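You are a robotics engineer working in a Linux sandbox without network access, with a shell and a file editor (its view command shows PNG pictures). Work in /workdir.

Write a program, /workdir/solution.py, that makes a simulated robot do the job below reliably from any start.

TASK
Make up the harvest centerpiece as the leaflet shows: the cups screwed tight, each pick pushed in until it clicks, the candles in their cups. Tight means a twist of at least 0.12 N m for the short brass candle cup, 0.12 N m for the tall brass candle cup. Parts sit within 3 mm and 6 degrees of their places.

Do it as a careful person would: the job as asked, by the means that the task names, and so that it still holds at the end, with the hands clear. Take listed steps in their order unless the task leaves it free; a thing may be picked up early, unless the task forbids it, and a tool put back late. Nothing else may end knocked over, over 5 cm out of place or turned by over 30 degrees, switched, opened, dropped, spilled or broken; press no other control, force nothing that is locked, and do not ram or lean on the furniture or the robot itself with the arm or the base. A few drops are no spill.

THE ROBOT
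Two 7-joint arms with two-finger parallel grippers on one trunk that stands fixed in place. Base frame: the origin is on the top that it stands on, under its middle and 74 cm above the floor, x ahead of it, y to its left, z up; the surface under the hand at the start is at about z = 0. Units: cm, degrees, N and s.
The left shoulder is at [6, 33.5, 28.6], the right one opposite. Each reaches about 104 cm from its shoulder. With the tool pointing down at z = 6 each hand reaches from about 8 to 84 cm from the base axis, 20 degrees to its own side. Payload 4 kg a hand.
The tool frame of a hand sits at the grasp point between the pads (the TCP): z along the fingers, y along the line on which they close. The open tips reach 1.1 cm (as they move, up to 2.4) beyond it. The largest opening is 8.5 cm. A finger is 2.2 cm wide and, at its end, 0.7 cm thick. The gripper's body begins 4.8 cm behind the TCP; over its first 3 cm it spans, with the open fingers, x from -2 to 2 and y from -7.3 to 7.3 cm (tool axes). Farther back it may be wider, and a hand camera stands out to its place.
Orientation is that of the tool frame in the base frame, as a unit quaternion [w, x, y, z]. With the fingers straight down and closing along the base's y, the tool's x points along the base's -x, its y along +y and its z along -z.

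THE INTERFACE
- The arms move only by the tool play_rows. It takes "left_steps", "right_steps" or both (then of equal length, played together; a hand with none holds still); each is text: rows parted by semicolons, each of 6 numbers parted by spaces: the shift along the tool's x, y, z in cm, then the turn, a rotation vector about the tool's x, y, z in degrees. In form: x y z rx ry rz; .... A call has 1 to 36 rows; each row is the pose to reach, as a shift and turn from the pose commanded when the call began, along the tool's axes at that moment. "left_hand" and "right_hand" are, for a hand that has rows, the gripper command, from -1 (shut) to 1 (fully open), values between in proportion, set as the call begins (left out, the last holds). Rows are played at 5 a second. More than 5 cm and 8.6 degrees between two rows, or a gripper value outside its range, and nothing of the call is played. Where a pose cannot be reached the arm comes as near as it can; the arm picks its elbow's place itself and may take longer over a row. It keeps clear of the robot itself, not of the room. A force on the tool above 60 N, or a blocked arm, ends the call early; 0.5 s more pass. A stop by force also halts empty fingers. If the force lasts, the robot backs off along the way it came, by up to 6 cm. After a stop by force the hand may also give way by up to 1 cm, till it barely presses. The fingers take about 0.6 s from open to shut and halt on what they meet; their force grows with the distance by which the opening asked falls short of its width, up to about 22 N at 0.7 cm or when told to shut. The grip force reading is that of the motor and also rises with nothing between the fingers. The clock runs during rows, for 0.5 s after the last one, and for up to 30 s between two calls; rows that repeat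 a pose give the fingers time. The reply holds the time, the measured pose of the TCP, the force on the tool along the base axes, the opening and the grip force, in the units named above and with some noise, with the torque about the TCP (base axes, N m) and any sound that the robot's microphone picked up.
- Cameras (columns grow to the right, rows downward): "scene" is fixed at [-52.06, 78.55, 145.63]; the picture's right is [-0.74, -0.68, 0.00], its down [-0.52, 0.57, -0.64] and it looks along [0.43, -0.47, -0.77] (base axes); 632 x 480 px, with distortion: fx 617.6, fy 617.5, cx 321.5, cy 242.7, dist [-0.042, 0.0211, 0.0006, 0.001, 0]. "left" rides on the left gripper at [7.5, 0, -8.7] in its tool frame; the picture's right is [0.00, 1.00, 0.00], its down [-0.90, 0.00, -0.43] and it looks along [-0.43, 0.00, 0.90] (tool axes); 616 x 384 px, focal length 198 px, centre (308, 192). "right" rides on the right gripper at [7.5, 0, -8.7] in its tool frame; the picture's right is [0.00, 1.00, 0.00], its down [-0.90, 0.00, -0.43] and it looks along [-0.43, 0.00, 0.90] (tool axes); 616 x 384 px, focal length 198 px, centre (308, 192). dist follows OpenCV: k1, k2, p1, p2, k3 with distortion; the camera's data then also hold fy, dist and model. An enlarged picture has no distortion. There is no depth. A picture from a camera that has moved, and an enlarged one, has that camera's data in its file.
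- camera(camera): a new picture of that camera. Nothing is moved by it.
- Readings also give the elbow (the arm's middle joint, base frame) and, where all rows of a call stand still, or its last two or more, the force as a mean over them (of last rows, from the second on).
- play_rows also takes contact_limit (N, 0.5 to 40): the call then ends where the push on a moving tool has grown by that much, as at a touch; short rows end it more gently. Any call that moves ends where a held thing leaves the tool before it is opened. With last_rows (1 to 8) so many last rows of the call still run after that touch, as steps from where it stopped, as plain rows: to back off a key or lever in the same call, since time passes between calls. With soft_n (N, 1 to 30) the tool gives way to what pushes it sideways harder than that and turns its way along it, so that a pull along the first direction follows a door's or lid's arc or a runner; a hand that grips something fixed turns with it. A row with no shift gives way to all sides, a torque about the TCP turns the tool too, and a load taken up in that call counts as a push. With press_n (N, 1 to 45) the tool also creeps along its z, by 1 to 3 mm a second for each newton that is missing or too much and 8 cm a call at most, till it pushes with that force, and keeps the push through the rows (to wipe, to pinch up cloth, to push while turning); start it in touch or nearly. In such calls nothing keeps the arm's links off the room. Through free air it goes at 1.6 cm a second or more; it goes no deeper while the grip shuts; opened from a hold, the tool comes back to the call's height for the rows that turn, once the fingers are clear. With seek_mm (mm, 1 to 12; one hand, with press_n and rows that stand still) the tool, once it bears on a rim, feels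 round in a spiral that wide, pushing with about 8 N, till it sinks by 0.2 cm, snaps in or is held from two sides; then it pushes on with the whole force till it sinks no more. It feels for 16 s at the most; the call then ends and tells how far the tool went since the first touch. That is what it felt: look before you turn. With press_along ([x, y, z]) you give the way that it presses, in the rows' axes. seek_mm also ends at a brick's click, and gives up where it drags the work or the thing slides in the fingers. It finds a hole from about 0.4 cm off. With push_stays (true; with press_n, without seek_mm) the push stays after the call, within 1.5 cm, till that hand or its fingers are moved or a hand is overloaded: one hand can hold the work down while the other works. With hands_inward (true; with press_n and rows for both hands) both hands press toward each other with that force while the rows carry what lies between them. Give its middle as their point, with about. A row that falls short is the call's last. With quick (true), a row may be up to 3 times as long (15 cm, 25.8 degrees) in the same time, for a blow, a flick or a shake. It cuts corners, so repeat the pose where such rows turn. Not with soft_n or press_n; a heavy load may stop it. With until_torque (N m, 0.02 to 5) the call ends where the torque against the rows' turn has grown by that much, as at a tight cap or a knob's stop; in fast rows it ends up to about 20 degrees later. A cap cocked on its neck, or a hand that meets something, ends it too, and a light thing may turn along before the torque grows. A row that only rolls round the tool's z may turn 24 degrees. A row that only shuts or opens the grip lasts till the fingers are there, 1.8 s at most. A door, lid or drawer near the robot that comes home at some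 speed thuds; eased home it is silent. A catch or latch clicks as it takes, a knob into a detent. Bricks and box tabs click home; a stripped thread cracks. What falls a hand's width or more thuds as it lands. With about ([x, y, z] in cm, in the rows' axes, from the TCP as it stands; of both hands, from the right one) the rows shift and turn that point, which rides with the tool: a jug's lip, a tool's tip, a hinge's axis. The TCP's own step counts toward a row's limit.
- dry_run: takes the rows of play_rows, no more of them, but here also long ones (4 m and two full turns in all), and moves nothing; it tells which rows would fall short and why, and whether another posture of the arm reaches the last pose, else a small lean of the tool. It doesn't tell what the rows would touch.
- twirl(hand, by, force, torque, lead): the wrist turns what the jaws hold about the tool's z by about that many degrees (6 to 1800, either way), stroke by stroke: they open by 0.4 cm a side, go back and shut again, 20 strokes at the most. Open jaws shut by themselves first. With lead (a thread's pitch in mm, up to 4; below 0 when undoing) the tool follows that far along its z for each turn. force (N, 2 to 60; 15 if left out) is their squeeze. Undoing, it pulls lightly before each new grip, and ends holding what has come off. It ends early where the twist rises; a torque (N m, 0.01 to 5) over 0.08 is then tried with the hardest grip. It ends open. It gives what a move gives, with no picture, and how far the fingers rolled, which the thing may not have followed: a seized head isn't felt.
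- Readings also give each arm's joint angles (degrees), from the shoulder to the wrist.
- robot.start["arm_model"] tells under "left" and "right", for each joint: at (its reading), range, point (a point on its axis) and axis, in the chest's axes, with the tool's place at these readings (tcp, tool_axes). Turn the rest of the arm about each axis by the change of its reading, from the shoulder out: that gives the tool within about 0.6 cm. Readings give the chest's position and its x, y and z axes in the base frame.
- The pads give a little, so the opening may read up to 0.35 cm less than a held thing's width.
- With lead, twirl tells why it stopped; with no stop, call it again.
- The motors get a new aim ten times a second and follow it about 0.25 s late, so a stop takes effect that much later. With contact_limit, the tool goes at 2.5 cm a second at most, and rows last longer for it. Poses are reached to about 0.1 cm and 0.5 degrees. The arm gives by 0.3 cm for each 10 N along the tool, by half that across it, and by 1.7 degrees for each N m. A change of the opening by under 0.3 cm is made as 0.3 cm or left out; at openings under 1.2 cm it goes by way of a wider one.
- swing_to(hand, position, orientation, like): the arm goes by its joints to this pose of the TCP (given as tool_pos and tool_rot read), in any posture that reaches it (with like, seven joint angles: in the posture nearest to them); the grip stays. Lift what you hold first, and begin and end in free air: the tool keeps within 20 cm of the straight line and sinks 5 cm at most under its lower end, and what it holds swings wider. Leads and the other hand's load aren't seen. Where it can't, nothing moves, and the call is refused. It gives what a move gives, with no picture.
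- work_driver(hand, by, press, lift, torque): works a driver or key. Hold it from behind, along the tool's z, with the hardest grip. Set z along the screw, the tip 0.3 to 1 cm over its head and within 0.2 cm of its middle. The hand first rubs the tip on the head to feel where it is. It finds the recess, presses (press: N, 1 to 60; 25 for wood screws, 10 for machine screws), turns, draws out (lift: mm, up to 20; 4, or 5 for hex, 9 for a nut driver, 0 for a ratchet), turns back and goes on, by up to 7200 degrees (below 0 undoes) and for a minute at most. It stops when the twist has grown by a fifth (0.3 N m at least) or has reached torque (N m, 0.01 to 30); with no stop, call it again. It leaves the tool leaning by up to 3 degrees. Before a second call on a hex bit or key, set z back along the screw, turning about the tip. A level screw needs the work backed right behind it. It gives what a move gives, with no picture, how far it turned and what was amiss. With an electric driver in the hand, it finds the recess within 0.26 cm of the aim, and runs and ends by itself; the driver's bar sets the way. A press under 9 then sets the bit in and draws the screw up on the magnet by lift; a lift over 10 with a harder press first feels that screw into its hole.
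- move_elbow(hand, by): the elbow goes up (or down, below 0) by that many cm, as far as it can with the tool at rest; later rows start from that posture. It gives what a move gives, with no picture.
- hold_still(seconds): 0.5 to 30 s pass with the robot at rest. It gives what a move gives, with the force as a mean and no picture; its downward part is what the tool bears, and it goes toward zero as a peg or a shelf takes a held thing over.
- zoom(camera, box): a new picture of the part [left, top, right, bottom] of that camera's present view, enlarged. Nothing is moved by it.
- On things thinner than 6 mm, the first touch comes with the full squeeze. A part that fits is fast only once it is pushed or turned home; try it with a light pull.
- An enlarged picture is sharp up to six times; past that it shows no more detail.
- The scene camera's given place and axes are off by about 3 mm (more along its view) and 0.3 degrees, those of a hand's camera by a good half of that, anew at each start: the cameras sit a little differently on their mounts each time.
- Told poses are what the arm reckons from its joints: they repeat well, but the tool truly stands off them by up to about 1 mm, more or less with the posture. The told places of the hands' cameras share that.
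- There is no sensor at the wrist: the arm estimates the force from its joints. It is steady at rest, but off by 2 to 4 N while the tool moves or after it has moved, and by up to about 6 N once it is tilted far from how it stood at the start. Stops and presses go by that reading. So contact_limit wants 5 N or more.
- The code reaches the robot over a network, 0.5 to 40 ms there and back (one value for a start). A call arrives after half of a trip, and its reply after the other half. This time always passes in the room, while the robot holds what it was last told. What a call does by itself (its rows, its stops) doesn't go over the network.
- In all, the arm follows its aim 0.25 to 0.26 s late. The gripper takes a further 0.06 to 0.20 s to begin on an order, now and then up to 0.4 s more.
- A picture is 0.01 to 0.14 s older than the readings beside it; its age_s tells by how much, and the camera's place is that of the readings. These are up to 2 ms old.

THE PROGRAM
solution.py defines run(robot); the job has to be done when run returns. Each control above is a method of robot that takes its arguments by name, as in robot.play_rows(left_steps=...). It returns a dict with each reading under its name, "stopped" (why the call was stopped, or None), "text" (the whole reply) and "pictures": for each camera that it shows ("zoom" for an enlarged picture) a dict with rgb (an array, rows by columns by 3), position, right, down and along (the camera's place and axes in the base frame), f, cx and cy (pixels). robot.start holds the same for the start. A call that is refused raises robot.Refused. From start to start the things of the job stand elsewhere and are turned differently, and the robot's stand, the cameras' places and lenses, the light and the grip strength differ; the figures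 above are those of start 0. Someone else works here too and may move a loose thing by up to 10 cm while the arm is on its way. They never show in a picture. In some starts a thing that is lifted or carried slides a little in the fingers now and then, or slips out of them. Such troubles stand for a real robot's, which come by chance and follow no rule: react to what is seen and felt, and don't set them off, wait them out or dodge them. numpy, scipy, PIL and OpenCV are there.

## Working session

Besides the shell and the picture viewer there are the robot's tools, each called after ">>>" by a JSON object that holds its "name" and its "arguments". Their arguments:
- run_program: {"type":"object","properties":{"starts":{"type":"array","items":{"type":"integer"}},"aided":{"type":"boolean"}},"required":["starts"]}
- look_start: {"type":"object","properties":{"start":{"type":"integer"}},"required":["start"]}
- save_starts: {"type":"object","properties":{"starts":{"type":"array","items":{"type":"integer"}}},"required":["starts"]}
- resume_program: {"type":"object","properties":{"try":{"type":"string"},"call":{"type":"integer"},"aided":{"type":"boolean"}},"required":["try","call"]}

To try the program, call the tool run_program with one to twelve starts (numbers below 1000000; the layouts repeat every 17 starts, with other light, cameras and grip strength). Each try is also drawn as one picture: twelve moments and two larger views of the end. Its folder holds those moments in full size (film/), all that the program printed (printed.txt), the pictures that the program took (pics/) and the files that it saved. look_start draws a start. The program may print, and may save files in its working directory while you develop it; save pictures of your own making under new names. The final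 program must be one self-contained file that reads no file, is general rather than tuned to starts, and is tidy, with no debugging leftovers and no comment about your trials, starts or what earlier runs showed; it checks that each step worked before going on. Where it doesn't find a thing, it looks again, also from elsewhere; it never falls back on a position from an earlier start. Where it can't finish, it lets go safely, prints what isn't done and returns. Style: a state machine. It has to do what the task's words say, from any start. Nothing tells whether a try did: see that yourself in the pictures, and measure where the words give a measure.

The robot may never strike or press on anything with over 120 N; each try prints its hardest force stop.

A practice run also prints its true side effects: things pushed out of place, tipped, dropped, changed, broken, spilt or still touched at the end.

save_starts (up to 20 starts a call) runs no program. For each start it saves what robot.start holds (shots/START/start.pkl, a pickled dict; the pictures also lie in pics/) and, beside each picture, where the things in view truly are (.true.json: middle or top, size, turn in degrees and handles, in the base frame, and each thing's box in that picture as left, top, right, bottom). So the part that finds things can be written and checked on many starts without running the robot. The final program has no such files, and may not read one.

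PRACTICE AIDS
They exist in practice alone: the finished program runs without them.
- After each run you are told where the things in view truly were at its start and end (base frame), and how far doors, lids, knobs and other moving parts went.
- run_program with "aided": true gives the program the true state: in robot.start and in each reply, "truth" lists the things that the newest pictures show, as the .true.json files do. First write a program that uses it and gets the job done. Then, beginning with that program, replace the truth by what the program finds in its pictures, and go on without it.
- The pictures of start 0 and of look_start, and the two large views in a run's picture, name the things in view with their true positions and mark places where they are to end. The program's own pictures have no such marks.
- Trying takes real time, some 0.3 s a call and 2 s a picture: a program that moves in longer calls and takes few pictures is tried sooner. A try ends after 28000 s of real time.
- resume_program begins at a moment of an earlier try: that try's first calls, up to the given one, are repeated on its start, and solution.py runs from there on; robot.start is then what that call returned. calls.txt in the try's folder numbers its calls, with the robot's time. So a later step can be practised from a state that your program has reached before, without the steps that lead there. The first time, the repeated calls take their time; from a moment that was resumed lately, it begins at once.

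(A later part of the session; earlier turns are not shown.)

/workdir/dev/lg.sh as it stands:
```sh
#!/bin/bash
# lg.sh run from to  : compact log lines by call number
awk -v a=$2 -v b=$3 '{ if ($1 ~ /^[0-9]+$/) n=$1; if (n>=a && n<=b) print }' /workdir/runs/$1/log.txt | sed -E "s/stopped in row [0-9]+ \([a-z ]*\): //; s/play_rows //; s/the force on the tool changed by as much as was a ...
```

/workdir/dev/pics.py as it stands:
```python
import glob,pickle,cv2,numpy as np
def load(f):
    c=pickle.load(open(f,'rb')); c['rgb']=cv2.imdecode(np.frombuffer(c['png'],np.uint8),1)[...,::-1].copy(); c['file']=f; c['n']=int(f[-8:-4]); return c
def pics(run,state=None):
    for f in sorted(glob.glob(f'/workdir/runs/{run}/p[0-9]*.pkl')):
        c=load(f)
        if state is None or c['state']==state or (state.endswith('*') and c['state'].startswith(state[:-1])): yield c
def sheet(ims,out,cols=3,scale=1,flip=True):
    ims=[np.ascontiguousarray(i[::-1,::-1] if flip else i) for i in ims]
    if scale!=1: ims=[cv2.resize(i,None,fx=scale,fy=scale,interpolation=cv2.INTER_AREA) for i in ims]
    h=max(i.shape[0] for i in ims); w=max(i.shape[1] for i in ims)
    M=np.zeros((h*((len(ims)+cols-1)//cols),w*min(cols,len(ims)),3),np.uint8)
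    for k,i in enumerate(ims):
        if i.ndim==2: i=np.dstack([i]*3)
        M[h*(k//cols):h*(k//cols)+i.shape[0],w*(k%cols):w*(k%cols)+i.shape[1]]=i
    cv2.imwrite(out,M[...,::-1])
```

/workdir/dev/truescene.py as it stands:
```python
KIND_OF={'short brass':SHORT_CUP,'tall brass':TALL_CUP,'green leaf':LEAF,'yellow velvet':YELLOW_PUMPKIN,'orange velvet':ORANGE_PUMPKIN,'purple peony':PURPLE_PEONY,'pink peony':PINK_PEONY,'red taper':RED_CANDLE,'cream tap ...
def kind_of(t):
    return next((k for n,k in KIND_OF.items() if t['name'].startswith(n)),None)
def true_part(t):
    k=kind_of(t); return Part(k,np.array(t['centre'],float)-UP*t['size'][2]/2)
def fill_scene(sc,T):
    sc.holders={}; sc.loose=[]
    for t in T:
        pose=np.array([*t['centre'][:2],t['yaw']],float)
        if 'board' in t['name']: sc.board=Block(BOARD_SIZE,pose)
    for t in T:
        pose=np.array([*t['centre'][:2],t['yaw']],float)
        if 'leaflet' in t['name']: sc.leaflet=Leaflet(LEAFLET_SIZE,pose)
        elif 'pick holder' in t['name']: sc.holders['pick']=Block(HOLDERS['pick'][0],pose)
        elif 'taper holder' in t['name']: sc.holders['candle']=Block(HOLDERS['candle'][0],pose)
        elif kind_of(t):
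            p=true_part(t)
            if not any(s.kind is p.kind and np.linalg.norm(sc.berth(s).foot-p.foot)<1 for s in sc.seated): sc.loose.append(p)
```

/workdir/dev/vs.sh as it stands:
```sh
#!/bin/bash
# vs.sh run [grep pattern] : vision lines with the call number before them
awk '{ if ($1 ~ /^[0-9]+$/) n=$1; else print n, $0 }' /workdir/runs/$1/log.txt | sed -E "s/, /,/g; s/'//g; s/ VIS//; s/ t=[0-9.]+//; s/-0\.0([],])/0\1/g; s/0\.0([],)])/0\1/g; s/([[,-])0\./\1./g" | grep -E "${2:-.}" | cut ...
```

View /workdir/dev/a.png

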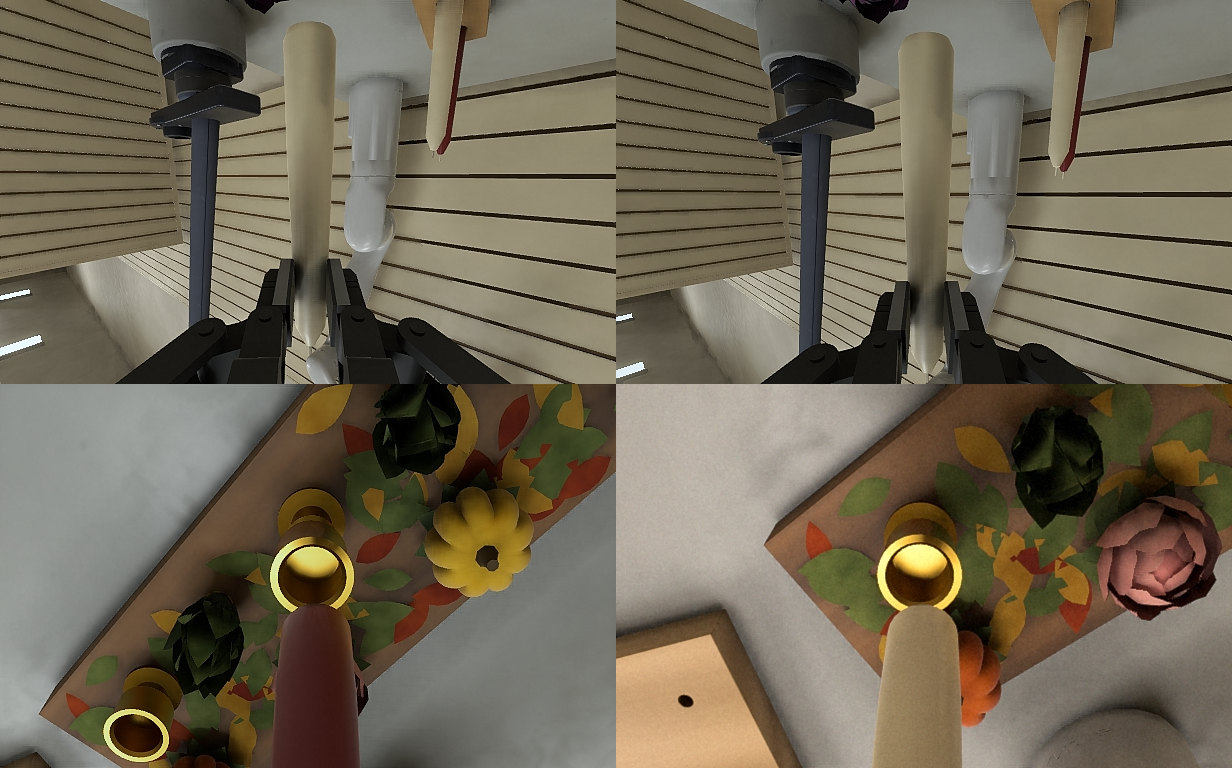

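```bash
cd /workdir; cat src/50_view.py src/51_edges.py
```

```text
# ---------------------------------------------------------------- pictures

# Each colour is a line of (log red/green, log green/blue), counted from the table's grey, and a spread round it.
COLOURS = {"grey": ([(-0.03, -0.06), (0.015, 0.03)], 0.03), "cream": ([(0.06, 0.13), (0.13, 0.28)], 0.025),
           "wood": ([(0.15, 0.19), (0.27, 0.43)], 0.03), "brown": ([(0.24, 0.17), (0.34, 0.42)], 0.035),
           "gold": ([(0.19, 0.55), (0.26, 1.2), (0.42, 2.1), (0.66, 1.6)], 0.075),
           "orange": ([(0.64, 0.55), (0.8, 1.15)], 0.08), "red": ([(0.32, 0.03), (0.98, 0.12)], 0.065),
           "purple": ([(0.35, -0.35), (0.75, -0.65)], 0.1), "green": ([(-0.1, 0.3), (-0.17, 1.0)], 0.075)}
CHROMA_STEPS = np.arange(-1.28, 2.56, 0.01)


def colour_tables():
    """For each colour, how surely each chroma belongs to it."""
    grid = np.stack(np.meshgrid(CHROMA_STEPS, CHROMA_STEPS, indexing="ij"), axis=-1)
    likeness = {}
    for name, (line, spread) in COLOURS.items():
        line = np.array(line)
        gap = np.min([rod_distance(grid, a, b) for a, b in zip(line, line[1:])], axis=0)
        likeness[name] = (1 + (gap / spread) ** 2 / 6) ** -4
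    total = sum(likeness.values()) + 1e-3
    return {name: np.float32(like / total) for name, like in likeness.items()}


COLOUR_TABLES = colour_tables()


def blur(image, sigma):
    return cv2.GaussianBlur(np.asarray(image, np.float32), (0, 0), sigma)


def lookup(image, pixels):
    """The image's values at any array of pixel places."""
    flat = pixels.reshape(-1, 2).astype(np.float32)
    padded = np.zeros((-(-len(flat) // 256) * 256, 2), np.float32)
    padded[:len(flat)] = flat
    values = cv2.remap(image, padded.reshape(-1, 256, 2), None, cv2.INTER_LINEAR, borderMode=cv2.BORDER_REPLICATE)
    return values.reshape(len(padded), -1)[:len(flat)].reshape(pixels.shape[:-1] + image.shape[2:])


class Eye:
    """A hand camera, with what has been learnt of its mounting and its colour cast."""
    PLACE = np.array([7.5, 0, -8.7])
    AXES = np.column_stack([[0, 1, 0], unit([-0.903, 0, -0.43]), unit([-0.43, 0, 0.903])])

    def __init__(self, arm):
        self.arm = arm
        self.error = np.zeros(6)    # shift and turn in its own axes
        self.calibrated, self.grey = False, None
        picture = arm.robot.start["pictures"][arm.side]
        self.f, self.size = picture["f"], np.array(picture["rgb"].shape[1::-1])

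    def picture(self):
        return View(self.arm.call("camera", camera=self.arm.side)["pictures"][self.arm.side], self)

    def zoom(self, middle, share):
        """An enlarged picture of that share of the view's width and height, round a pixel."""
        half = self.size / 2 * np.clip(share, 0.25, 0.98)
        middle = np.clip(middle, half, self.size - half)
        box = np.r_[middle - half, middle + half].tolist()
        return View(self.arm.call("zoom", camera=self.arm.side, box=box)["pictures"]["zoom"], self)

    def look_at(self, points, margin):
        """An enlarged picture that holds the points with a margin round them."""
        rays = ((np.atleast_2d(points) - self.arm.place) @ self.arm.axes - self.PLACE) @ self.AXES
        low = self.f * ((rays[:, :2] - margin) / rays[:, 2:]).min(axis=0)
        high = self.f * ((rays[:, :2] + margin) / rays[:, 2:]).max(axis=0)
        return self.zoom((self.size + low + high) / 2, ((high - low) / self.size).max())

    def balance(self, views):
        """Take the commonest colour of the table top as grey."""
        grid = plane(np.arange(0, 45, 1.5), np.arange(-40, 60, 1.5))
        samples = [view.sample(view.chroma, grid)[view.sees(grid)] for view in views]
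        self.grey = np.median(np.concatenate(samples), axis=0)

    def blockers(self):
        """The parts of the robot that can be in the way of its view."""
        arm = self.arm
        tip, half = finger_reach(arm.opening), arm.opening / 2
        boxes = [((0, 0, -10), (3.6, 4.5, 3.4))]
        for s in (-1, 1):
            boxes += [((0, s * (half + 0.7), tip - 1.9), (1.15, 0.7, 1.95)),
                      ((0, s * (half * 0.4 + 4.9), tip - 6.7), (2, 3.9 - half * 0.35, 3.3))]
        joints = arm.chain.forward(arm.joints)[2][0]
        return POST + body(arm.other.chain, arm.other.joints) + column(arm.chain) + Space(
            rods=[(joints[1], joints[3], 5.5)],
            boxes=[(arm.place + arm.axes @ centre, arm.axes, np.array(size)) for centre, size in boxes])


class View:
    """One picture and the geometry that goes with it."""

    def __init__(self, picture, eye):
        self.eye, self.blockers = eye, eye.blockers()
        self.rgb = np.asarray(picture["rgb"], np.float32)
        self.f, self.centre = picture["f"], np.array([picture["cx"], picture["cy"]]) - 0.5
        self.told_place = np.array(picture["position"], float)
        self.told_axes = np.column_stack([picture["right"], picture["down"], picture["along"]])
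        logs = np.log(blur(self.rgb, 0.9) + 4)
        self.chroma = logs[..., :2] - logs[..., 1:]
        self.shade = np.log(self.rgb.mean(axis=2) + 8)
        self.softened_images = {}

    @property
    def place(self):
        return self.told_place + self.told_axes @ self.eye.error[:3]

    @property
    def axes(self):
        return self.told_axes @ Rotation.from_rotvec(self.eye.error[3:], degrees=True).as_matrix()

    def project(self, points):
        rel = (points - self.place) @ self.axes
        return self.centre + self.f * rel[..., :2] / np.maximum(rel[..., 2:], 0.01)

    def scale(self, point):
        """Pixels to a centimetre at that point."""
        return self.f / np.linalg.norm(point - self.place, axis=-1)

    def sees(self, points, more=Space()):
        """Which points lie in the picture with nothing in front of them."""
        pixels = self.project(points)
        seen = ((pixels > 1) & (pixels < np.array(self.rgb.shape[1::-1]) - 2)).all(axis=-1)
        seen[seen] = ~(self.blockers + more).crossed(self.place, points[seen])
        return seen

    def clear(self):
        """1 for the pixels in which the robot does not show, else 0."""
        height, width = self.shade.shape
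        rays = plane(np.arange(2, width, 4), np.arange(2, height, 4), self.f) - [*self.centre, 0]
        seen = self.sees(self.place + 50 * unit(rays) @ self.axes.T)
        return cv2.resize(np.float32(ndimage.binary_erosion(seen, iterations=2)).T, (width, height))

    def share(self, colour):
        """For each pixel, how surely it has the colour."""
        index = np.clip(np.rint((self.chroma - self.eye.grey - CHROMA_STEPS[0]) * 100), 0, len(CHROMA_STEPS) - 1)
        table = sum(COLOUR_TABLES[name] for name in set(colour.split(" or ")))
        return table[tuple(np.moveaxis(index.astype(int), -1, 0))]

    def softened(self, colour, sigma):
        """The picture, with the colour's share as a fourth channel, blurred by about sigma pixels."""
        step = round(3 * np.log2(sigma))
        if (colour, step) not in self.softened_images:
            self.softened_images[colour, step] = blur(np.dstack([self.rgb, self.share(colour)]), 2 ** (step / 3))
        return self.softened_images[colour, step]

    def sample(self, image, points):
        return lookup(image, self.project(points))


def blend(views, images, points, weights=None):
    """The mean of what the views show at the points, weighted or simply over those that see each."""
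    weights = np.array([view.sees(points) for view in views]) if weights is None else weights
    values = np.array([view.sample(image, points) for view, image in zip(views, images)])
    return (values * weights).sum(axis=0) / np.maximum(weights.sum(axis=0), 1)


# ---------------------------------------------------------------- fitting outlines to pictures

def contour(part, camera):
    """The short stretches of a part's outline as seen from a point: starts, ends and outward directions."""
    heights, radii = part.kind.profile
    frame = upright_frame(part.axis)
    eye = (camera - part.foot) @ frame
    ring = spin(UP, np.degrees(np.arctan2(eye[1], eye[0])) + np.linspace(0, 360, 41))[:, :, 0]
    mesh = radii[:, None, None] * ring + heights[:, None, None] * UP
    normals = unit(np.cross(mesh[:-1, 1:] - mesh[1:, :-1], mesh[1:, 1:] - mesh[:-1, :-1]))
    facing = ((eye - mesh[:-1, :-1]) * normals).sum(axis=-1) > 0
    rising, level = facing[:, 1:] != facing[:, :-1], facing[1:] != facing[:-1]
    stretches = np.concatenate([
        [mesh[:-1, 1:-1][rising], mesh[1:, 1:-1][rising], (normals[:, 1:] + normals[:, :-1])[rising]],
        [mesh[1:-1, :-1][level], mesh[1:-1, 1:][level], (normals[1:] + normals[:-1])[level]]], axis=1)
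    rays = stretches[:2].mean(axis=0) + np.geomspace(0.2, 8, 20)[:, None, None] * unit(eye - stretches[0])
    solid = np.interp(rays[..., 2], *np.transpose(part.kind.outline), left=0, right=0)
    stretches = stretches[:, (np.linalg.norm(rays[..., :2], axis=-1) > solid - 0.03).all(axis=0)]
    for height, radius in part.kind.rings if eye[2] > part.kind.height else ():
        circle = radius * ring + height * UP
        outward = ring[1:] if radius > part.kind.radius - 0.1 else -ring[1:]
        stretches = np.concatenate([stretches, [circle[:-1], circle[1:], outward]], axis=1)
    return stretches @ frame.T + np.multiply.outer([1, 1, 0], part.foot)[:, None]


class Edges:
    """Places at which a view ought to show an edge with a colour on its inner side."""

    def __init__(self, view, stretches, colour, hiding, roughness=0.0):
        starts, ends, outward = stretches
        way = view.project(ends) - view.project(starts)
        seen = view.sees((starts + ends) / 2, hiding) & (np.linalg.norm(way, axis=1) > 1e-3)
        self.view, self.colour, self.roughness = view, colour, roughness
        self.points, way, outward = (starts + ends)[seen] / 2, way[seen], outward[seen]
        self.lengths = np.linalg.norm(way, axis=1) / view.scale(self.points)
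        across = unit(way[:, ::-1] * [1, -1])
        sense = ((view.project(self.points + 0.01 * outward) - view.project(self.points)) * across).sum(axis=1)
        self.across = across * np.sign(sense)[:, None]

    def lengths_across(self, way):
        """The lengths, each counted as far as a shift that way moves its edge in the picture."""
        moves = self.view.project(self.points + 0.1 * way) - self.view.project(self.points)
        return self.lengths * np.abs((moves * self.across).sum(axis=1)) / 0.1 / self.view.scale(self.points)

    def evidence(self, points, width):
        """The contrast, and the step in the colour's share, across each edge if it lay at these points."""
        sigma = max(0.8, max(width, self.roughness) * self.view.scale(self.points.mean(axis=0)))
        image, pixels = self.view.softened(self.colour, sigma), self.view.project(points)
        inner, outer = (lookup(image, pixels + side * sigma * self.across) for side in (-1.3, 1.3))
        step = inner - outer
        return np.sqrt(np.linalg.norm(step[..., :3], axis=-1) / ((inner + outer)[..., 1] + 40)), step[..., 3]


def part_edges(views, part, hiding):
    found = []
    for view in views:
        stretches = contour(part, view.place)
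        heights = (stretches[:2].mean(axis=0) - part.foot) @ part.axis
        for low, high, colour, roughness in part.zones:
            zone = (heights > low - 0.01) & (heights < high)
            found.append(Edges(view, stretches[:, zone], colour, hiding, roughness))
    return [edges for edges in found if len(edges.points)]


def settle(edges, pivot, axes, spread, coarse, fine):
    """The shift and the turn about a pivot that lay the edges best on their pictures.

    `spread` tells how far they are likely to be off along and about the axes.  Motions are sampled
    ever closer round the best one, while the edges are sharpened from `coarse` to `fine`.
    """
    basis = (np.kron(np.eye(2), axes) * spread).T[np.flatnonzero(spread)]
    dice, best, shape = np.random.default_rng(0), np.zeros(len(basis)), 1.3 * np.eye(len(basis))
    for width in [coarse, *np.geomspace(coarse, fine, 2 + len(basis)), fine, fine]:
        tries = best + np.vstack([0 * best, dice.normal(size=(50 * len(basis), len(basis))) @ shape])
        motions = tries @ basis
        turns = Rotation.from_rotvec(-motions[:, 3:], degrees=True).as_matrix()
        scores = -0.3 * np.log1p(tries ** 2).sum(axis=1)
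        for e in edges:
            moved = (e.points - pivot) @ turns + pivot + motions[:, None, :3]
            scores += sum(e.evidence(moved, width)) @ e.lengths * (0.5 if e.roughness else 1)
        elite = tries[np.argsort(-scores)[:len(tries) // 8]]
        best = elite[0]
        shape = np.linalg.qr(np.vstack([(elite - best) / np.sqrt(len(elite)), 0.3 * shape]), mode="r")
    return (best @ basis)[:3], Rotation.from_rotvec((best @ basis)[3:], degrees=True).as_matrix()


def match(edges, width=0.1):
    """The mean contrast and the mean colour step along the edges; both fade where little of them is seen."""
    length = sum(e.lengths.sum() for e in edges)
    return sum((np.array(e.evidence(e.points, width)) @ e.lengths for e in edges), np.zeros(2)) / max(length, 4)


def filling(views, part, shifts=0):
    """How much of its colour the views show in a part's body, for each of its shifts; sharp views count most."""
    kind = part.kind
    heights = np.linspace(*kind.body, 8)[1:-1]
    ring = spin(UP, np.arange(0, 360, 90))[:, :, 0] @ upright_frame(part.axis).T
    inside = part.at(heights) + 0.6 * kind.radius_at(heights)[:, None] * ring[:, None] + shifts
    weights = np.array([view.sees(inside) * view.scale(part.middle) ** 2 for view in views])
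    return blend(views, [view.share(part.colour) for view in views], inside, weights).mean(axis=(-2, -1))


def fit_sag(views, part, hiding):
    """How far an upright part has sunk in the fingers, judged by the edges that move with it; 0 if it is little."""
    def score(sag):
        edges = part_edges(views, Part(part.kind, part.foot - sag * UP, part.axis), hiding)
        weights = [e.lengths_across(UP) for e in edges]
        total = sum(np.dot([1, 0.5], e.evidence(e.points, 0.1)) @ w for e, w in zip(edges, weights))
        return total / max(sum(w.sum() for w in weights), 1.5) - 0.02 * abs(sag)

    best = max(np.arange(-1, 3.3, 0.2), key=score) if part.upright else 0
    return best if abs(best) > 0.5 else 0


def fit_part(views, part, hiding, spread, coarse, fine=0.03, axes=np.eye(3)):
    """The part, moved to where its outline fits the views best."""
    pivot = part.at(part.kind.grip)
    shift, turn = settle(part_edges(views, part, hiding), pivot, axes, spread, coarse, fine)
    return Part(part.kind, pivot + shift + turn @ (part.foot - pivot), turn @ part.axis)
```

```bash
cd /workdir; cat dev/resume.py; grep -n "" runs/026_start70/calls.txt | sed -n '425,440p' | cut -c1-160; dev/lg.sh 026_start70 428 436 160; dev/lg.sh 026_start70 552 612 190 | grep -v "survey" | cut -c1-190
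```

```text
# DEV: resume support.  RESUME=(run folder, picture call number before the moment)
def meddle(spy,job):
    d='/workdir/runs/'+RESUME[0]; c=pickle.load(open(d+'/p%04d.pkl'%RESUME[1],'rb'))
    sc=job.scene; sc.seated=[SEATS[i] for i in c['seated']]; true=Scene(); fill_scene(true,c['all']); sc.board,sc.leaflet,sc.holders=true.board,true.leaflet,true.holders
    sc.vacated=[s.foot for f in HOLDERS for s in sc.slots(f) if not any(np.linalg.norm(p.foot-s.foot)<1 for p in true.loose)]
    sc.loose=[p for p in true.loose if not any(np.linalg.norm(sc.berth(s).foot-p.foot)<1 for s in sc.seated)]
    for arm,eye in job.sight.eyes.items():
        eye.error,eye.grey=pickle.load(open(d+'/cal.pkl','rb'))[arm.side]; eye.calibrated=True
    spy.merge(c['all']); plain=job.open_seats
    job.open_seats=lambda:[s for s in plain() if s.stage<=RESUME[2]]
    pl=job.planner; plain_choose=pl.choose
    def choose(seats):
        plan=plain_choose(seats)
        if plan.take is not None: spy.log('PLAN',plan.part.kind.name,plan.arm.side,'cost %.1f'%plan.cost,'z',plan.take.axes[:,2].round(2),'y',plan.take.axes[:,1].round(2),'open',plan.take.opening,'rest',plan.rest is not None,'shove',plan.shove)
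        return plan
    pl.choose=choose
plain_run=run
def run(robot):
    c=pickle.load(open('/workdir/runs/%s/p%04d.pkl'%RESUME[:2],'rb'))
    class R:
        start=dict(c['readings']); start.update(robot.start); start['pictures']={k:dict(f=198.2,rgb=np.zeros((384,616,3))) for k in('left','right')}
        def __getattr__(s,n): return getattr(robot,n)
    plain_run(R())
425:425 1143.2 s play_rows
426:426 1146.9 s play_rows
427:427 1147.8 s play_rows
428:428 1149.5 s play_rows
429:429 1151.9 s play_rows
430:430 1153.4 s play_rows
431:431 1154.5 s swing_to
432:432 1156.6 s play_rows
433:433 1158.9 s play_rows
434:434 1162.0 s swing_to
435:435 1165.1 s swing_to
436:436 1167.2 s play_rows
437:437 1167.2 s camera
438:438 1167.3 s zoom
439:439 1173.2 s swing_to
440:440 1173.3 s camera
428 1149.5 grasp left {left_hand: -1.0} p [24.22,-4.69,11.02] w 1.84 F [0.3,1.1,0.7] q [67,35,0,99,4,56,21]  
429 1151.9 lift left  p [24.28,-4.69,18.12] w 1.84 F [1.1,-0.1,0.0] q [68,29,1,94,4,67,22]  HELD d=[-0.09,-0.02,0.02] tilt 0/0
MEDDLE [dropcarry,cream,0,0.5]
430 1153.4  left  p [24.31,-4.73,25.23] w 1.84 F [-0.7,0.1,0.2] q [67,24,1,86,4,78,23]  HELD d=[-0.03,0.01,0.02] tilt 0/0
431 1154.5  swing_to left  p [24.16,1.64,27.46] w 1.84 F [-0.1,1.2,-1.0] q [64,16,2,94,4,79,22]  HELD d=[-0.06,-0.05,0.05] tilt 0/0
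432 1156.6  left {left_hand: -0.29} p [24.15,1.63,27.42] w 3.0 F [0.5,0.5,-0.6] q [64,16,2,94,4,79,22] heard: thud HELD d=[14.4,1.62,14.12] tilt 0/0
433 1158.9  left {left_hand: -1.0} p [24.15,1.63,27.41] w 0.0 F [0.4,0.4,-0.6] q [64,16,2,94,4,79,22]  HELD d=[14.4,1.62,14.11] tilt 0/0
TROUBLE MEDDLE: the thing left the tool
434 1162.0 survey swing_to left  p [36.48,28.75,32.01] w 0.0 F [1.0,0.4,-0.3] q [14,4,5,101,2,80,38]  
435 1165.1 survey swing_to left  p [24.02,49.97,34.97] w 0.0 F [0.0,0.3,0.5] q [-42,-9,1,106,0,82,54]  
436 1167.2 survey left {left_hand: 0.99} p [24.03,49.97,34.97] w 8.53 F [0.0,0.2,0.5] q [-42,-9,1,106,0,82,54]  
552 None carry.measure_hold.held.view_of zoom left HELD d=[0.29,0.01,0.36] tilt 104/109
VIS held cream candle ([0.25,-0.01,0.1],104,107.5) was ([0.39,-0.01,0.17],104,109.0) dfoot [0.07,-0.0,0.36]  [] t=0.2
TROUBLE the cream candle needs a new grip
553 1408.5 carry.reach.park swing_to right  p [39.97,-25.32,49.38] w 8.48 F [-0.6,0.7,-1.5] q [18,-8,5,82,0,86,-33]  
554 1410.2 carry.reach.park swing_to right  p [35.08,-32.89,66.13] w 8.48 F [0.5,0.8,-0.9] q [0,-15,0,60,0,100,-34]  
REFUSED carry.reach swing_to left it found no way there; nothing moved
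555 1412.9 carry.reach swing_to left  p [35.49,10.63,37.37] w 1.68 F [-1.0,2.5,-0.2] q [7,14,0,92,-36,93,-28]  HELD d=[0.19,-0.03,0.17] tilt 46/50
556 1415.5 carry.reach swing_to left  p [25.46,-2.58,24.81] w 1.68 F [-0.4,2.1,0.0] q [13,43,-2,124,-73,85,-13]  HELD d=[0.17,-0.07,0.17] tilt 4/0
557 1419.0 carry.reach left {contact_limit: 15} p [25.52,-2.6,17.77] w 1.68 F [-0.6,2.2,1.7] q [13,54,-2,122,-74,82,-4]  HELD d=[0.24,-0.04,0.14] tilt 4/0
558 None aim.measure_hold.held.view_of zoom left HELD d=[0.24,-0.04,0.14] tilt 4/0
VIS held cream candle ([0.24,0.04,-0.14],4,5.4) was ([-0.11,0.04,0.26],4,0.0) dfoot [0.23,-0.0,1.07]  [] t=0.4
559 1421.4 enter.tap left {contact_limit: 10} p [25.46,-2.52,14.77] w 1.68 F [-0.1,2.3,0.6] q [16,54,1,123,-75,78,-3]  HELD d=[-0.13,-0.11,-0.32] tilt 1/0
560 1422.3 enter.tap left {contact_limit: 10} p [25.44,-2.64,14.75] w 1.68 F [-0.5,0.4,0.3] q [16,55,0,123,-75,78,-2]  HELD d=[-0.14,-0.15,-0.26] tilt 1/0
561 1423.9 enter.tap left {contact_limit: 7} p [25.45,-2.64,13.94] w 1.68 F [-0.5,2.9,1.2] q [15,56,0,122,-75,78,-2] TOUCH HELD d=[-0.14,-0.07,-0.3] tilt 1/0
562 1425.8 enter.tap.press left {press_n: 9} p [25.43,-2.69,13.94] w 1.68 F [-0.2,2.2,8.1] q [16,56,0,122,-75,78,-2]  HELD d=[-0.14,-0.07,-0.34] tilt 1/0
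563 None enter.sag.view_of zoom left HELD d=[-0.14,-0.07,-0.34] tilt 1/0
564 1427.1 enter left  p [25.44,-2.62,14.22] w 1.68 F [-0.2,2.3,1.1] q [16,55,0,123,-75,78,-2]  HELD d=[-0.2,-0.05,-0.25] tilt 2/0
565 1428.0 enter.tap left {contact_limit: 10} p [25.61,-2.43,14.75] w 1.68 F [-0.2,2.2,1.1] q [15,55,0,122,-74,78,-3]  HELD d=[-0.13,-0.12,-0.27] tilt 1/0
566 1429.7 enter.tap left {contact_limit: 7} p [25.52,-2.44,13.92] w 1.68 F [0.4,2.4,1.3] q [15,56,0,122,-74,78,-2] TOUCH HELD d=[-0.15,-0.05,-0.33] tilt 1/0
567 1431.6 enter.tap.press left {press_n: 9} p [25.53,-2.44,13.91] w 1.68 F [0.5,3.0,8.7] q [15,56,0,122,-74,78,-1]  HELD d=[-0.15,-0.06,-0.33] tilt 1/1
568 None enter.sag.view_of zoom left HELD d=[-0.15,-0.06,-0.33] tilt 1/1
569 1432.9 enter left  p [25.54,-2.43,14.34] w 1.68 F [0.7,2.5,0.7] q [15,55,0,122,-74,78,-2]  HELD d=[-0.16,-0.04,-0.27] tilt 2/0
570 1434.0 enter.tap left {contact_limit: 10} p [25.31,-2.92,14.71] w 1.68 F [0.7,1.8,1.2] q [16,54,0,123,-75,78,-3]  HELD d=[-0.07,-0.06,-0.34] tilt 2/0
571 1434.9 enter.tap left {contact_limit: 10} p [25.29,-3.07,14.77] w 1.68 F [1.0,1.9,1.6] q [16,54,0,123,-75,78,-3]  HELD d=[-0.13,-0.11,-0.27] tilt 2/0
572 1435.8 enter.tap left {contact_limit: 10} p [25.26,-2.85,14.77] w 1.68 F [0.4,2.3,0.8] q [15,55,0,123,-75,78,-2]  HELD d=[-0.1,-0.1,-0.31] tilt 1/1
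573 1438.9 enter.tap left {contact_limit: 7} p [25.26,-2.99,11.37] w 1.68 F [-0.6,0.8,1.0] q [16,60,0,121,-76,76,1]  HELD d=[-0.12,-0.09,-0.32] tilt 2/0
574 1440.8 stand.press left {press_n: 6} p [25.27,-2.99,11.35] w 1.68 F [-0.7,2.2,5.8] q [16,60,0,121,-76,77,1]  HELD d=[-0.13,-0.11,-0.32] tilt 2/0
575 1443.0 stand.release left {left_hand: -0.22} p [25.28,-2.98,11.35] w 3.28 F [-1.0,1.2,1.3] q [16,60,0,121,-76,77,1]  HELD d=[-0.07,-0.04,-0.58] tilt 1/0
576 1445.1 stand.release left  p [25.21,-3.07,18.09] w 3.28 F [0.4,1.5,0.1] q [16,49,-1,124,-74,78,-7]  
577 None check.locate.view_of zoom left 
VIS locate cream candle ([0.58,0.11,0.0],0,0.0)  [[0.31,0.36]] t=0.1
578 1448.8 approach left {left_hand: -0.10} p [25.23,-3.07,18.07] w 3.76 F [0.4,1.3,0.1] q [16,49,-1,124,-74,78,-7]  
579 1450.3 approach.reach left  p [25.22,-3.03,25.09] w 3.76 F [-0.1,1.6,0.6] q [15,38,-1,124,-72,81,-18]  
580 1453.0 approach.reach swing_to left  p [16.9,-1.04,20.25] w 3.76 F [-0.5,1.7,0.3] q [42,34,-2,101,-33,81,5]  
581 1455.7 approach.reach swing_to left  p [23.38,-9.77,25.17] w 3.76 F [-0.1,1.2,-0.3] q [69,30,-2,78,6,81,27]  
582 1459.2 approach.reach left {contact_limit: 15} p [23.4,-9.79,18.15] w 3.76 F [0.1,0.4,0.6] q [69,34,-3,85,7,70,25]  
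583 None approach.locate.view_of zoom left 
VIS locate cream candle ([-0.22,-0.06,0.0],0,0.0)  [[0.3,0.44]] t=0.2
TROUBLE the cream candle is not quite where it seemed to be
584 1462.8 approach left {left_hand: -0.10} p [23.4,-9.78,18.15] w 3.76 F [-0.1,0.6,0.7] q [69,34,-3,85,7,70,25]  
585 1464.3 approach.reach left  p [23.38,-9.7,25.12] w 3.76 F [0.5,0.3,1.0] q [69,30,-3,78,7,81,26]  
586 1465.6 approach.reach swing_to left  p [22.48,-15.51,25.08] w 3.76 F [0.1,1.2,0.5] q [73,37,-2,65,6,87,25]  
587 1469.0 approach.reach left {contact_limit: 15} p [22.53,-15.58,18.19] w 3.76 F [-0.1,1.3,0.3] q [72,40,-2,72,6,76,24]  
588 None approach.locate.view_of zoom left 
VIS locate red candle ([-0.08,-0.07,0.0],0,0.0)  [[0.56,0.72]] t=0.2
589 1470.1 grasp left  p [22.88,-15.83,18.16] w 3.76 F [-1.0,1.6,-0.3] q [72,41,-2,72,6,77,24]  
590 1473.8 grasp left {contact_limit: 12} p [22.83,-15.76,11.01] w 3.76 F [-0.2,1.1,0.8] q [72,45,-3,77,6,67,23]  
591 1474.8 grasp left  p [22.85,-15.85,11.01] w 3.76 F [0.2,2.7,1.1] q [72,45,-2,78,7,66,22]  
592 1476.7 grasp left {left_hand: -1.0} p [22.84,-15.84,11.0] w 1.84 F [0.2,0.8,1.1] q [72,45,-2,77,7,67,23]  
593 1479.0 lift left  p [22.84,-15.81,18.17] w 1.84 F [0.1,1.0,-1.2] q [73,40,-2,72,6,77,24]  HELD d=[-0.08,-0.02,-0.02] tilt 1/0
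594 None carry.measure_hold.held.view_of zoom left HELD d=[-0.08,-0.02,-0.02] tilt 1/0
VIS held red candle ([-0.07,0.02,0.02],1,0.3) was ([-0.07,0.02,-0.03],1,0.3) dfoot [-0.01,-0.0,-0.05]  [] t=0.4
595 1480.9 carry.reach left  p [22.83,-15.79,25.16] w 1.84 F [-0.6,0.4,1.4] q [72,38,-2,64,6,87,25]  HELD d=[-0.05,-0.04,0.02] tilt 1/0
596 1483.3 carry.reach swing_to left  p [23.2,-1.95,30.69] w 1.84 F [-1.2,0.5,-0.6] q [67,16,-1,88,5,82,20]  HELD d=[-0.03,0.05,0.05] tilt 3/3
597 1485.4 carry.reach swing_to left  p [23.76,19.87,25.23] w 1.84 F [-0.6,-0.1,0.3] q [41,0,3,119,2,71,10]  HELD d=[-0.01,0.03,-0.02] tilt 1/0
598 1486.3 carry.reach left {contact_limit: 15} p [23.8,19.74,25.2] w 1.84 F [-0.2,1.3,-0.3] q [42,0,2,119,2,71,10]  HELD d=[-0.05,0.04,0.06] tilt 1/0
599 None aim.measure_hold.held.view_of zoom left HELD d=[-0.05,0.04,0.06] tilt 1/0
VIS held red candle ([-0.06,-0.04,-0.17],1,0.1) was ([-0.06,-0.04,0.05],1,0.1) dfoot [0.04,-0.0,0.22]  [] t=0.5
600 None aim.measure_board zoom left HELD d=[-0.09,0.04,-0.16] tilt 1/0
VIS measure_board 10 [0.08,-0.08,0.35] was [0.05,-0.11,0.46] [[0.57,0.17]] t=0.3
601 1489.3 enter.tap left {contact_limit: 10} p [23.76,19.88,21.36] w 1.84 F [0.1,0.9,0.0] q [41,3,2,124,2,63,10]  HELD d=[-0.12,-0.03,-0.2] tilt 1/0
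602 1490.3 enter.tap left {contact_limit: 10} p [23.82,19.79,21.34] w 1.84 F [-0.6,0.0,0.5] q [41,3,2,124,2,63,10]  HELD d=[-0.15,0.02,-0.21] tilt 1/0
603 1491.2 enter.tap left {contact_limit: 10} p [23.82,19.79,21.34] w 1.84 F [-0.6,0.0,0.5] q [41,3,2,124,2,63,10]  HELD d=[-0.15,0.02,-0.21] tilt 1/0
604 1493.9 enter.tap left {contact_limit: 7} p [23.82,19.91,18.46] w 1.84 F [-0.6,2.1,0.2] q [41,6,2,127,2,56,11]  HELD d=[-0.09,-0.05,-0.2] tilt 1/0
605 1495.8 stand.press left {press_n: 6} p [23.87,19.88,18.38] w 1.84 F [-1.0,2.6,7.1] q [41,6,2,127,2,56,11]  HELD d=[-0.14,-0.03,-0.17] tilt 1/0
606 1498.1 stand.release left {left_hand: -0.22} p [23.87,19.89,18.38] w 3.32 F [-0.6,2.3,1.0] q [41,6,2,127,2,56,11]  HELD d=[-0.12,0.12,-0.18] tilt 0/0
607 1500.2 stand.release left  p [23.81,19.89,25.08] w 3.32 F [0.5,1.8,0.9] q [40,-1,2,119,2,71,11]  
608 None check.confirm.view_of zoom left 
VIS confirm red candle ([0.08,-0.02,0.0],0,0.0)  [[0.51,0.55]] t=0.2
609 1503.8 approach left {left_hand: -0.10} p [23.81,19.9,25.05] w 3.8 F [0.4,1.9,1.0] q [40,-1,2,119,2,71,11]  
610 1506.0 approach.reach swing_to left  p [24.0,-5.12,25.15] w 3.8 F [0.0,0.8,1.7] q [68,24,-2,88,8,76,38]  
611 1509.6 approach.reach left {contact_limit: 15} p [24.0,-5.19,18.18] w 3.8 F [-0.6,0.1,0.8] q [68,28,-2,95,8,65,36]  
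612 None approach.locate.view_of zoom left 
VIS locate FAILED the cream candle is no longer where it was [[0.01,0.03]]
TROUBLE the cream candle is no longer where it was
```

```bash
cd /workdir; dev/vs.sh 026_start70 'read_table|locate|TROUBLE' 330 | tail -22; python3 - <<'E'
import pickle,cv2,numpy as np
ims=[]
for n in (577,583,612,):
    c=pickle.load(open('runs/026_start70/p%04d.pkl'%n,'rb'))
    im=cv2.imdecode(np.frombuffer(c['png'],np.uint8),1); print(n,c['state'],[(t['name'][:12],np.round(t['centre'],1).tolist(),t['tilt']) for t in c['all'] if 'taper' in t['name']]); ims.append(cv2.resize(im,(462,288)))
cv2.imwrite('dev/a.png',np.hstack(ims))
E
```

```text
399 locate pink peony ([-.08,.11,0],0,0)  [[.69,.61]]
424 locate cream candle ([-.09,-.05,0],0,0)  [[.4,.56]]
433 TROUBLE MEDDLE: the thing left the tool
456 read_table [.05,-.11,.46] 9 [(red candle,[22.57,-15.57,7.4]),(cream candle,[23.51,-9.79,7.4]),(cream candle,[18.14,-2.69,2.32],[-.51,-.82,-.28])]  [[.28,.26],[.28,.26]]
463 locate cream candle ([.22,.07,.17],105,107.7)  [[.61,.57]]
474 TROUBLE the board is no longer where it was
495 read_table [.05,-.11,.46] 9 [(red candle,[22.49,-15.52,7.4]),(cream candle,[23.47,-9.72,7.4])]  []
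503 TROUBLE the board is no longer where it was
524 read_table [.05,-.11,.46] 9 [(red candle,[22.69,-15.6,7.4]),(cream candle,[23.4,-9.97,7.4])]  []
531 TROUBLE the board is no longer where it was
551 read_table [.05,-.11,.46] 9 [(red candle,[22.53,-15.53,7.4]),(cream candle,[23.39,-9.77,7.4])]  []
552 TROUBLE the cream candle needs a new grip
577 locate cream candle ([.58,.11,0],0,0)  [[.31,.36]]
583 locate cream candle ([-.22,-.06,0],0,0)  [[.3,.44]]
583 TROUBLE the cream candle is not quite where it seemed to be
588 locate red candle ([-.08,-.07,0],0,0)  [[.56,.72]]
612 locate FAILED the cream candle is no longer where it was [[.01,.03]]
612 TROUBLE the cream candle is no longer where it was
637 read_table [.08,-.08,.35] 10 [(cream candle,[23.31,-10,7.4]),(cream candle,[24.16,-4.35,7.4])]  []
641 locate cream candle ([-.15,-.06,0],0,0)  [[.5,.59]]
670 locate cream candle ([-.06,.04,0],0,0)  [[.39,.63]]
710 read_table [.07,-.1,.48] 12 []  []
577 check.locate.view_of [('red taper ca', [22.8, -15.7, 7.4], 0), ('taper holder', [23.5, -10.2, 1.3], 0), ('cream taper ', [23.5, -10.2, 7.4], 0), ('cream taper ', [24.2, -4.6, 7.4], 0)]
583 approach.locate.view_of [('red taper ca', [22.8, -15.7, 7.4], 0), ('taper holder', [23.5, -10.2, 1.3], 0), ('cream taper ', [23.5, -10.2, 7.4], 0), ('cream taper ', [24.2, -4.6, 7.4], 0)]
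612 approach.locate.view_of [('red taper ca', [23.7, 19.9, 14.8], 0), ('taper holder', [23.5, -10.2, 1.3], 0), ('cream taper ', [23.5, -10.2, 7.4], 0), ('cream taper ', [24.2, -4.6, 7.4], 0)]
```

View /workdir/dev/a.png

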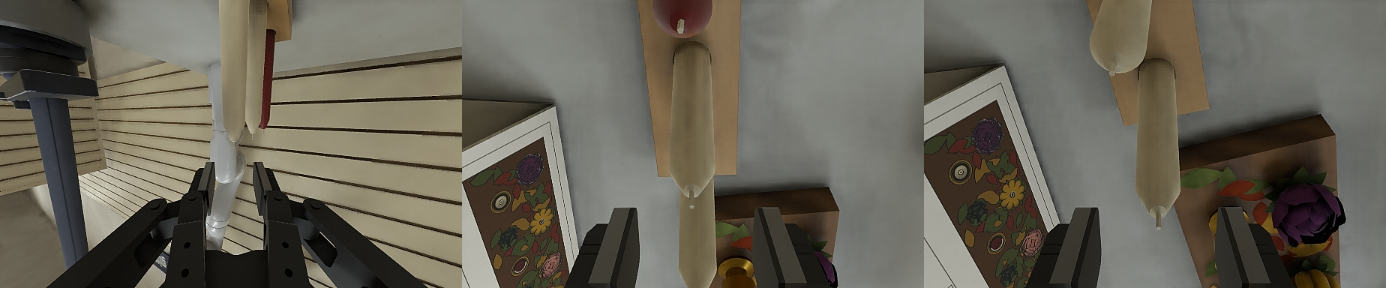

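```bash
cd /workdir; grep -h "not quite\|no longer where" runs/0{18,19,20,21,22,23,26}_*/printed.txt | sort | uniq -c; sed -n 1,60p dev/data.py; cat dev/evalfit.py | head -50; ls runs/026_start70 | grep -v "^p0"
```

```text
      4 the board is no longer where it was
      2 the cream candle is no longer where it was
      3 the cream candle is not quite where it seemed to be
      2 the orange pumpkin is not quite where it seemed to be
      2 the red candle is not quite where it seemed to be
      4 the short cup is no longer where it was
      2 the short cup is not quite where it seemed to be
"""samples(kinds,states) -> (run, view, true part, hiding) with calibrated eyes"""
exec(open('/workdir/dev/vis.py').read())
import os
def get_run(name):
    R=Run(name); f=f'/workdir/runs/{name}/cal.pkl'
    if not os.path.exists(f):
        R.calibrate(); pickle.dump({k:(e.error,e.grey) for k,e in R.eyes.items()},open(f,'wb'))
    for k,(err,g) in pickle.load(open(f,'rb')).items(): R.eyes[k].error,R.eyes[k].grey=err,g
    return R
def hiding_of(R,c,part):
    sc=R.scene(c); others=[p for p in sc.loose if np.linalg.norm(p.at(p.kind.height/2)-part.at(part.kind.height/2))>1.2]
    sp=Space()
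    for t in others+list(sc.holders.values()): sp=sp+t.screen()
    return sp
def samples(kinds,states,names=None):
    for name in names or runs('01[56]*'):
        R=get_run(name)
        for c in R.P:
            if c['state'] in states and c['f']>300 and (kinds is None or c['kind'] in kinds):
                v=R.view(c); k=KINDS[c['kind']]; t=truth_of(v,k,v.tool[0])
                if t is None or t['tilt']>3: continue
                p=true_part(t); yield R,v,p,hiding_of(R,c,p)
        R.P=None
"""evalfit.py locate|held 'cfg1' 'cfg2'.. : errors of the outline fit from perturbed starts, in heading-aligned frame"""
exec(open('/workdir/dev/data.py').read())
cv2.setNumThreads(1); mode=sys.argv[1]; cfgs=sys.argv[2:] or ['']; res={}; worst=[]; n=0
for R,v,p,h in samples(None,('approach',) if mode=='locate' else ('grasp','aim'),runs(os.environ.get('RUNS','01[56]*'))):
  k=p.kind; T=v.tool[1]; F=np.column_stack([np.cross(T[:,1],UP),T[:,1],UP]); n+=1
  if mode!='locate' and (p.foot[2]<1 or v.c['hold'] is None): continue
  for ci,cfg in enumerate(cfgs):
    HELD=[.2,.05,.35,.5,1.5,0]; COARSE=.15; LOC=.6; exec(cfg); rng=np.random.default_rng(n)
    for slid in ((0,) if mode=='locate' else (0,1)):
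        if mode=='locate':
            q0=Part(k,p.foot+np.r_[rng.normal(size=2)*.4,0]); q=fit_part([v],q0,h,[LOC,LOC,0,0,0,0],.25)
        else:
            g=p.at(k.grip); turn=spin(T[:,1],rng.normal()*(1.5 if slid else .3)); g2=g+F@(rng.normal(size=3)*[.15 if slid else .07,.03,.1 if slid else .04]+[0,0,.4*slid])
            q0=Part(k,g2+turn@(p.foot-g),turn@UP); q=fit_part([v],q0,h,HELD,COARSE,axes=F)
        e=np.r_[F.T@(q.foot-p.foot),np.degrees(F.T@q.axis)[:2],match(part_edges([v],q,h),.1)]
        res.setdefault((ci,k.name.split()[-1],slid),[]).append(e)
        if ci==len(cfgs)-1: worst.append((np.hypot(*e[:2])/{'cup':1,'pick':2,'candle':1.3}[k.family],R.name,v.c['n'],crop(v,q,400)))
        worst=sorted(worst,key=lambda w:-w[0])[:8]
np.set_printoptions(precision=2,suppress=True,linewidth=200)
for k in sorted(res):
    e=np.array(res[k]); print('%d %-8s%d %3d'%(*k,len(e)),'mean',e.mean(0)[[0,2,3]],'sd',e.std(0)[:4],'max',np.abs(e).max(0)[:2],*(('match min',e.min(0)[5:]) if k[0]==k[2]==0 else ()))
print([(round(float(w[0]),2),w[1][-2:],w[2]) for w in worst]); sheet([w[3] for w in worst],f'/workdir/dev/{mode}.png',4)
calls.txt
film
film.png
log.txt
pics
printed.txt
solution.py
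```

```bash
cd /workdir; for r in runs/0{18,19,20,21,22,23,26}_*; do grep -l "candle is not quite\|candle is no longer" $r/printed.txt; done; for r in 019_start27 019_start29 019_start32 020_start36 020_start50 023_start65 023_start66 018_start25 018_start26; do [ -f runs/$r/log.txt ] && dev/vs.sh $r 'locate.*candle|TROUBLE the [a-z]* candle is no' 120 | grep -B1 TROUBLE | sed "s/^/$r /"; done; cat dev/vis.py | head -70
```

```text
runs/018_start25/printed.txt
runs/023_start65/printed.txt
runs/026_start70/printed.txt
020_start36 384 locate cream candle ([-.17,.06,0],0,0)  [[.35,.61]]
020_start36 396 TROUBLE the cream candle is not seen in the fingers
020_start50 564 locate cream candle ([-.12,.03,0],0,0)  [[.47,.67]]
020_start50 576 TROUBLE the cream candle is not seen in the fingers
020_start50 606 TROUBLE the cream candle is not seen in the fingers
020_start50 634 TROUBLE the cream candle is not seen in the fingers
020_start50 --
020_start50 675 locate cream candle ([-.16,.12,0],0,0)  [[.49,.66]]
020_start50 686 TROUBLE the cream candle is not seen in the fingers
020_start50 715 TROUBLE the cream candle is not seen in the fingers
020_start50 742 TROUBLE the cream candle is not seen in the fingers
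020_start50 --
020_start50 783 locate cream candle ([-.18,0,0],0,0)  [[.49,.66]]
020_start50 794 TROUBLE the cream candle is not seen in the fingers
020_start50 822 TROUBLE the cream candle is not seen in the fingers
020_start50 851 TROUBLE the cream candle is not seen in the fingers
023_start65 930 locate red candle ([-.42,-.01,-.29],83,76.9)  [[.39,.66]]
023_start65 930 TROUBLE the red candle is not quite where it seemed to be
023_start65 --
023_start65 972 locate red candle ([-.24,.04,-.29],89,84.0)  [[.46,.65]]
023_start65 972 TROUBLE the red candle is not quite where it seemed to be
018_start25 333 locate FAILED the cream candle is no longer where it was [[.14,0]]
018_start25 333 TROUBLE the cream candle is no longer where it was
018_start25 356 locate cream candle ([-.07,-.13,0],0,0)  [[.27,.39]]
018_start25 356 TROUBLE the cream candle is not quite where it seemed to be
018_start25 --
018_start25 384 locate cream candle ([.05,-.02,0],0,0)  [[.32,.53]]
018_start25 384 TROUBLE the cream candle is not quite where it seemed to be
"""Offline harness: views from saved pictures."""
import sys,glob,time; sys.path.insert(0,'/workdir/dev')
for f in sorted(glob.glob('/workdir/src/[1-7]*.py'))+['/workdir/dev/truescene.py']: exec(compile(open(f).read(),f,'exec'))
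from pics import *
class Run:
    def __init__(s,name):
        s.name=name; s.P=[c for c in pics(name) if c['side']!='scene']; c=s.P[0]
        s.start=dict(c['readings'],pictures={k:dict(f=198.2,rgb=c['rgb']) for k in('left','right')}); s.rd=dict(s.start)
        s.arms=Arm.pair(s); s.rd=s.arms[0].readings; s.eyes={a.side:Eye(a) for a in s.arms}
    def view(s,c):
        s.rd.update(c['readings']); v=View(c,s.eyes[c['side']]); v.c=c; v.tool=(v.eye.arm.place,v.eye.arm.axes); return v
    def views(s,state,side=None): return [s.view(c) for c in s.P if c['state'] in(state,state+'.overview',state+'.board_view') and side in(None,c['side'])]
    def scene(s,c):
        sc=Scene(); fill_scene(sc,c['all']); return sc
    def balance(s):
        for side,e in s.eyes.items():
            g=plane(np.arange(0,45,1.5),np.arange(-40,60,1.5))
            e.grey=np.median(np.concatenate([v.sample(v.chroma,g)[v.sees(g)] for v in s.views('survey',side)[:4]]),axis=0)
    def calibrate(s):
        s.balance()
        for side,e in s.eyes.items():
            V=s.views('survey.calibrate',side)[:3]; b=s.scene(V[0].c).board; b=turn_board(V,b); calibrate_eye(e,V,b); e.board=b
def runs(pat='0[1-9][0-9]_*'): return [r.split('/')[-1] for r in sorted(glob.glob('/workdir/runs/'+pat)) if len(glob.glob(r+'/p[0-9]*.pkl'))>10]
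def u8(v): return np.clip(v.rgb,0,255).astype(np.uint8).copy()
def dots(im,px,col=(0,255,255),r=0):
    for p in np.reshape(px,(-1,2)):
        if abs(p).max()<3000: cv2.circle(im,(int(round(p[0])),int(round(p[1]))),r,col,-1)
    return im
def rays(v,px): return unit(np.concatenate([(px-v.centre)/v.f,np.ones(px.shape[:-1]+(1,))],-1))@v.axes.T
KINDS={k.name:k for k in KIND_OF.values()}
def truth_of(v,kind,near):
    c=[t for t in v.c['truth'] or [] if kind_of(t) is kind]
    return min(c,key=lambda t:np.linalg.norm(t['centre']-near)) if c else None
def crop(v,part,size=300,up=3,draw=True,col=(0,255,255)):
    """enlarged crop round a part with its contour"""
    s,e,o=contour(part,v.place); a,b=v.project(s),v.project(e); lo,hi=a.min(0),a.max(0); mid=(lo+hi)/2; k=min(size*.9/max(hi-lo),6)
    M=np.array([[k,0,size/2-k*mid[0]],[0,k,size/2-k*mid[1]]]); im=cv2.warpAffine(np.uint8(255*(v.rgb/255)**.7),M,(size,size),flags=cv2.INTER_CUBIC)
    if draw:
        for p in ((a+b)/2-mid)*k+size/2: cv2.circle(im,tuple(np.int32(np.rint(p))),0,col,-1)
        for p in (a-mid)*k+size/2: cv2.circle(im,tuple(np.int32(np.rint(p))),0,col,-1)
    return im
```

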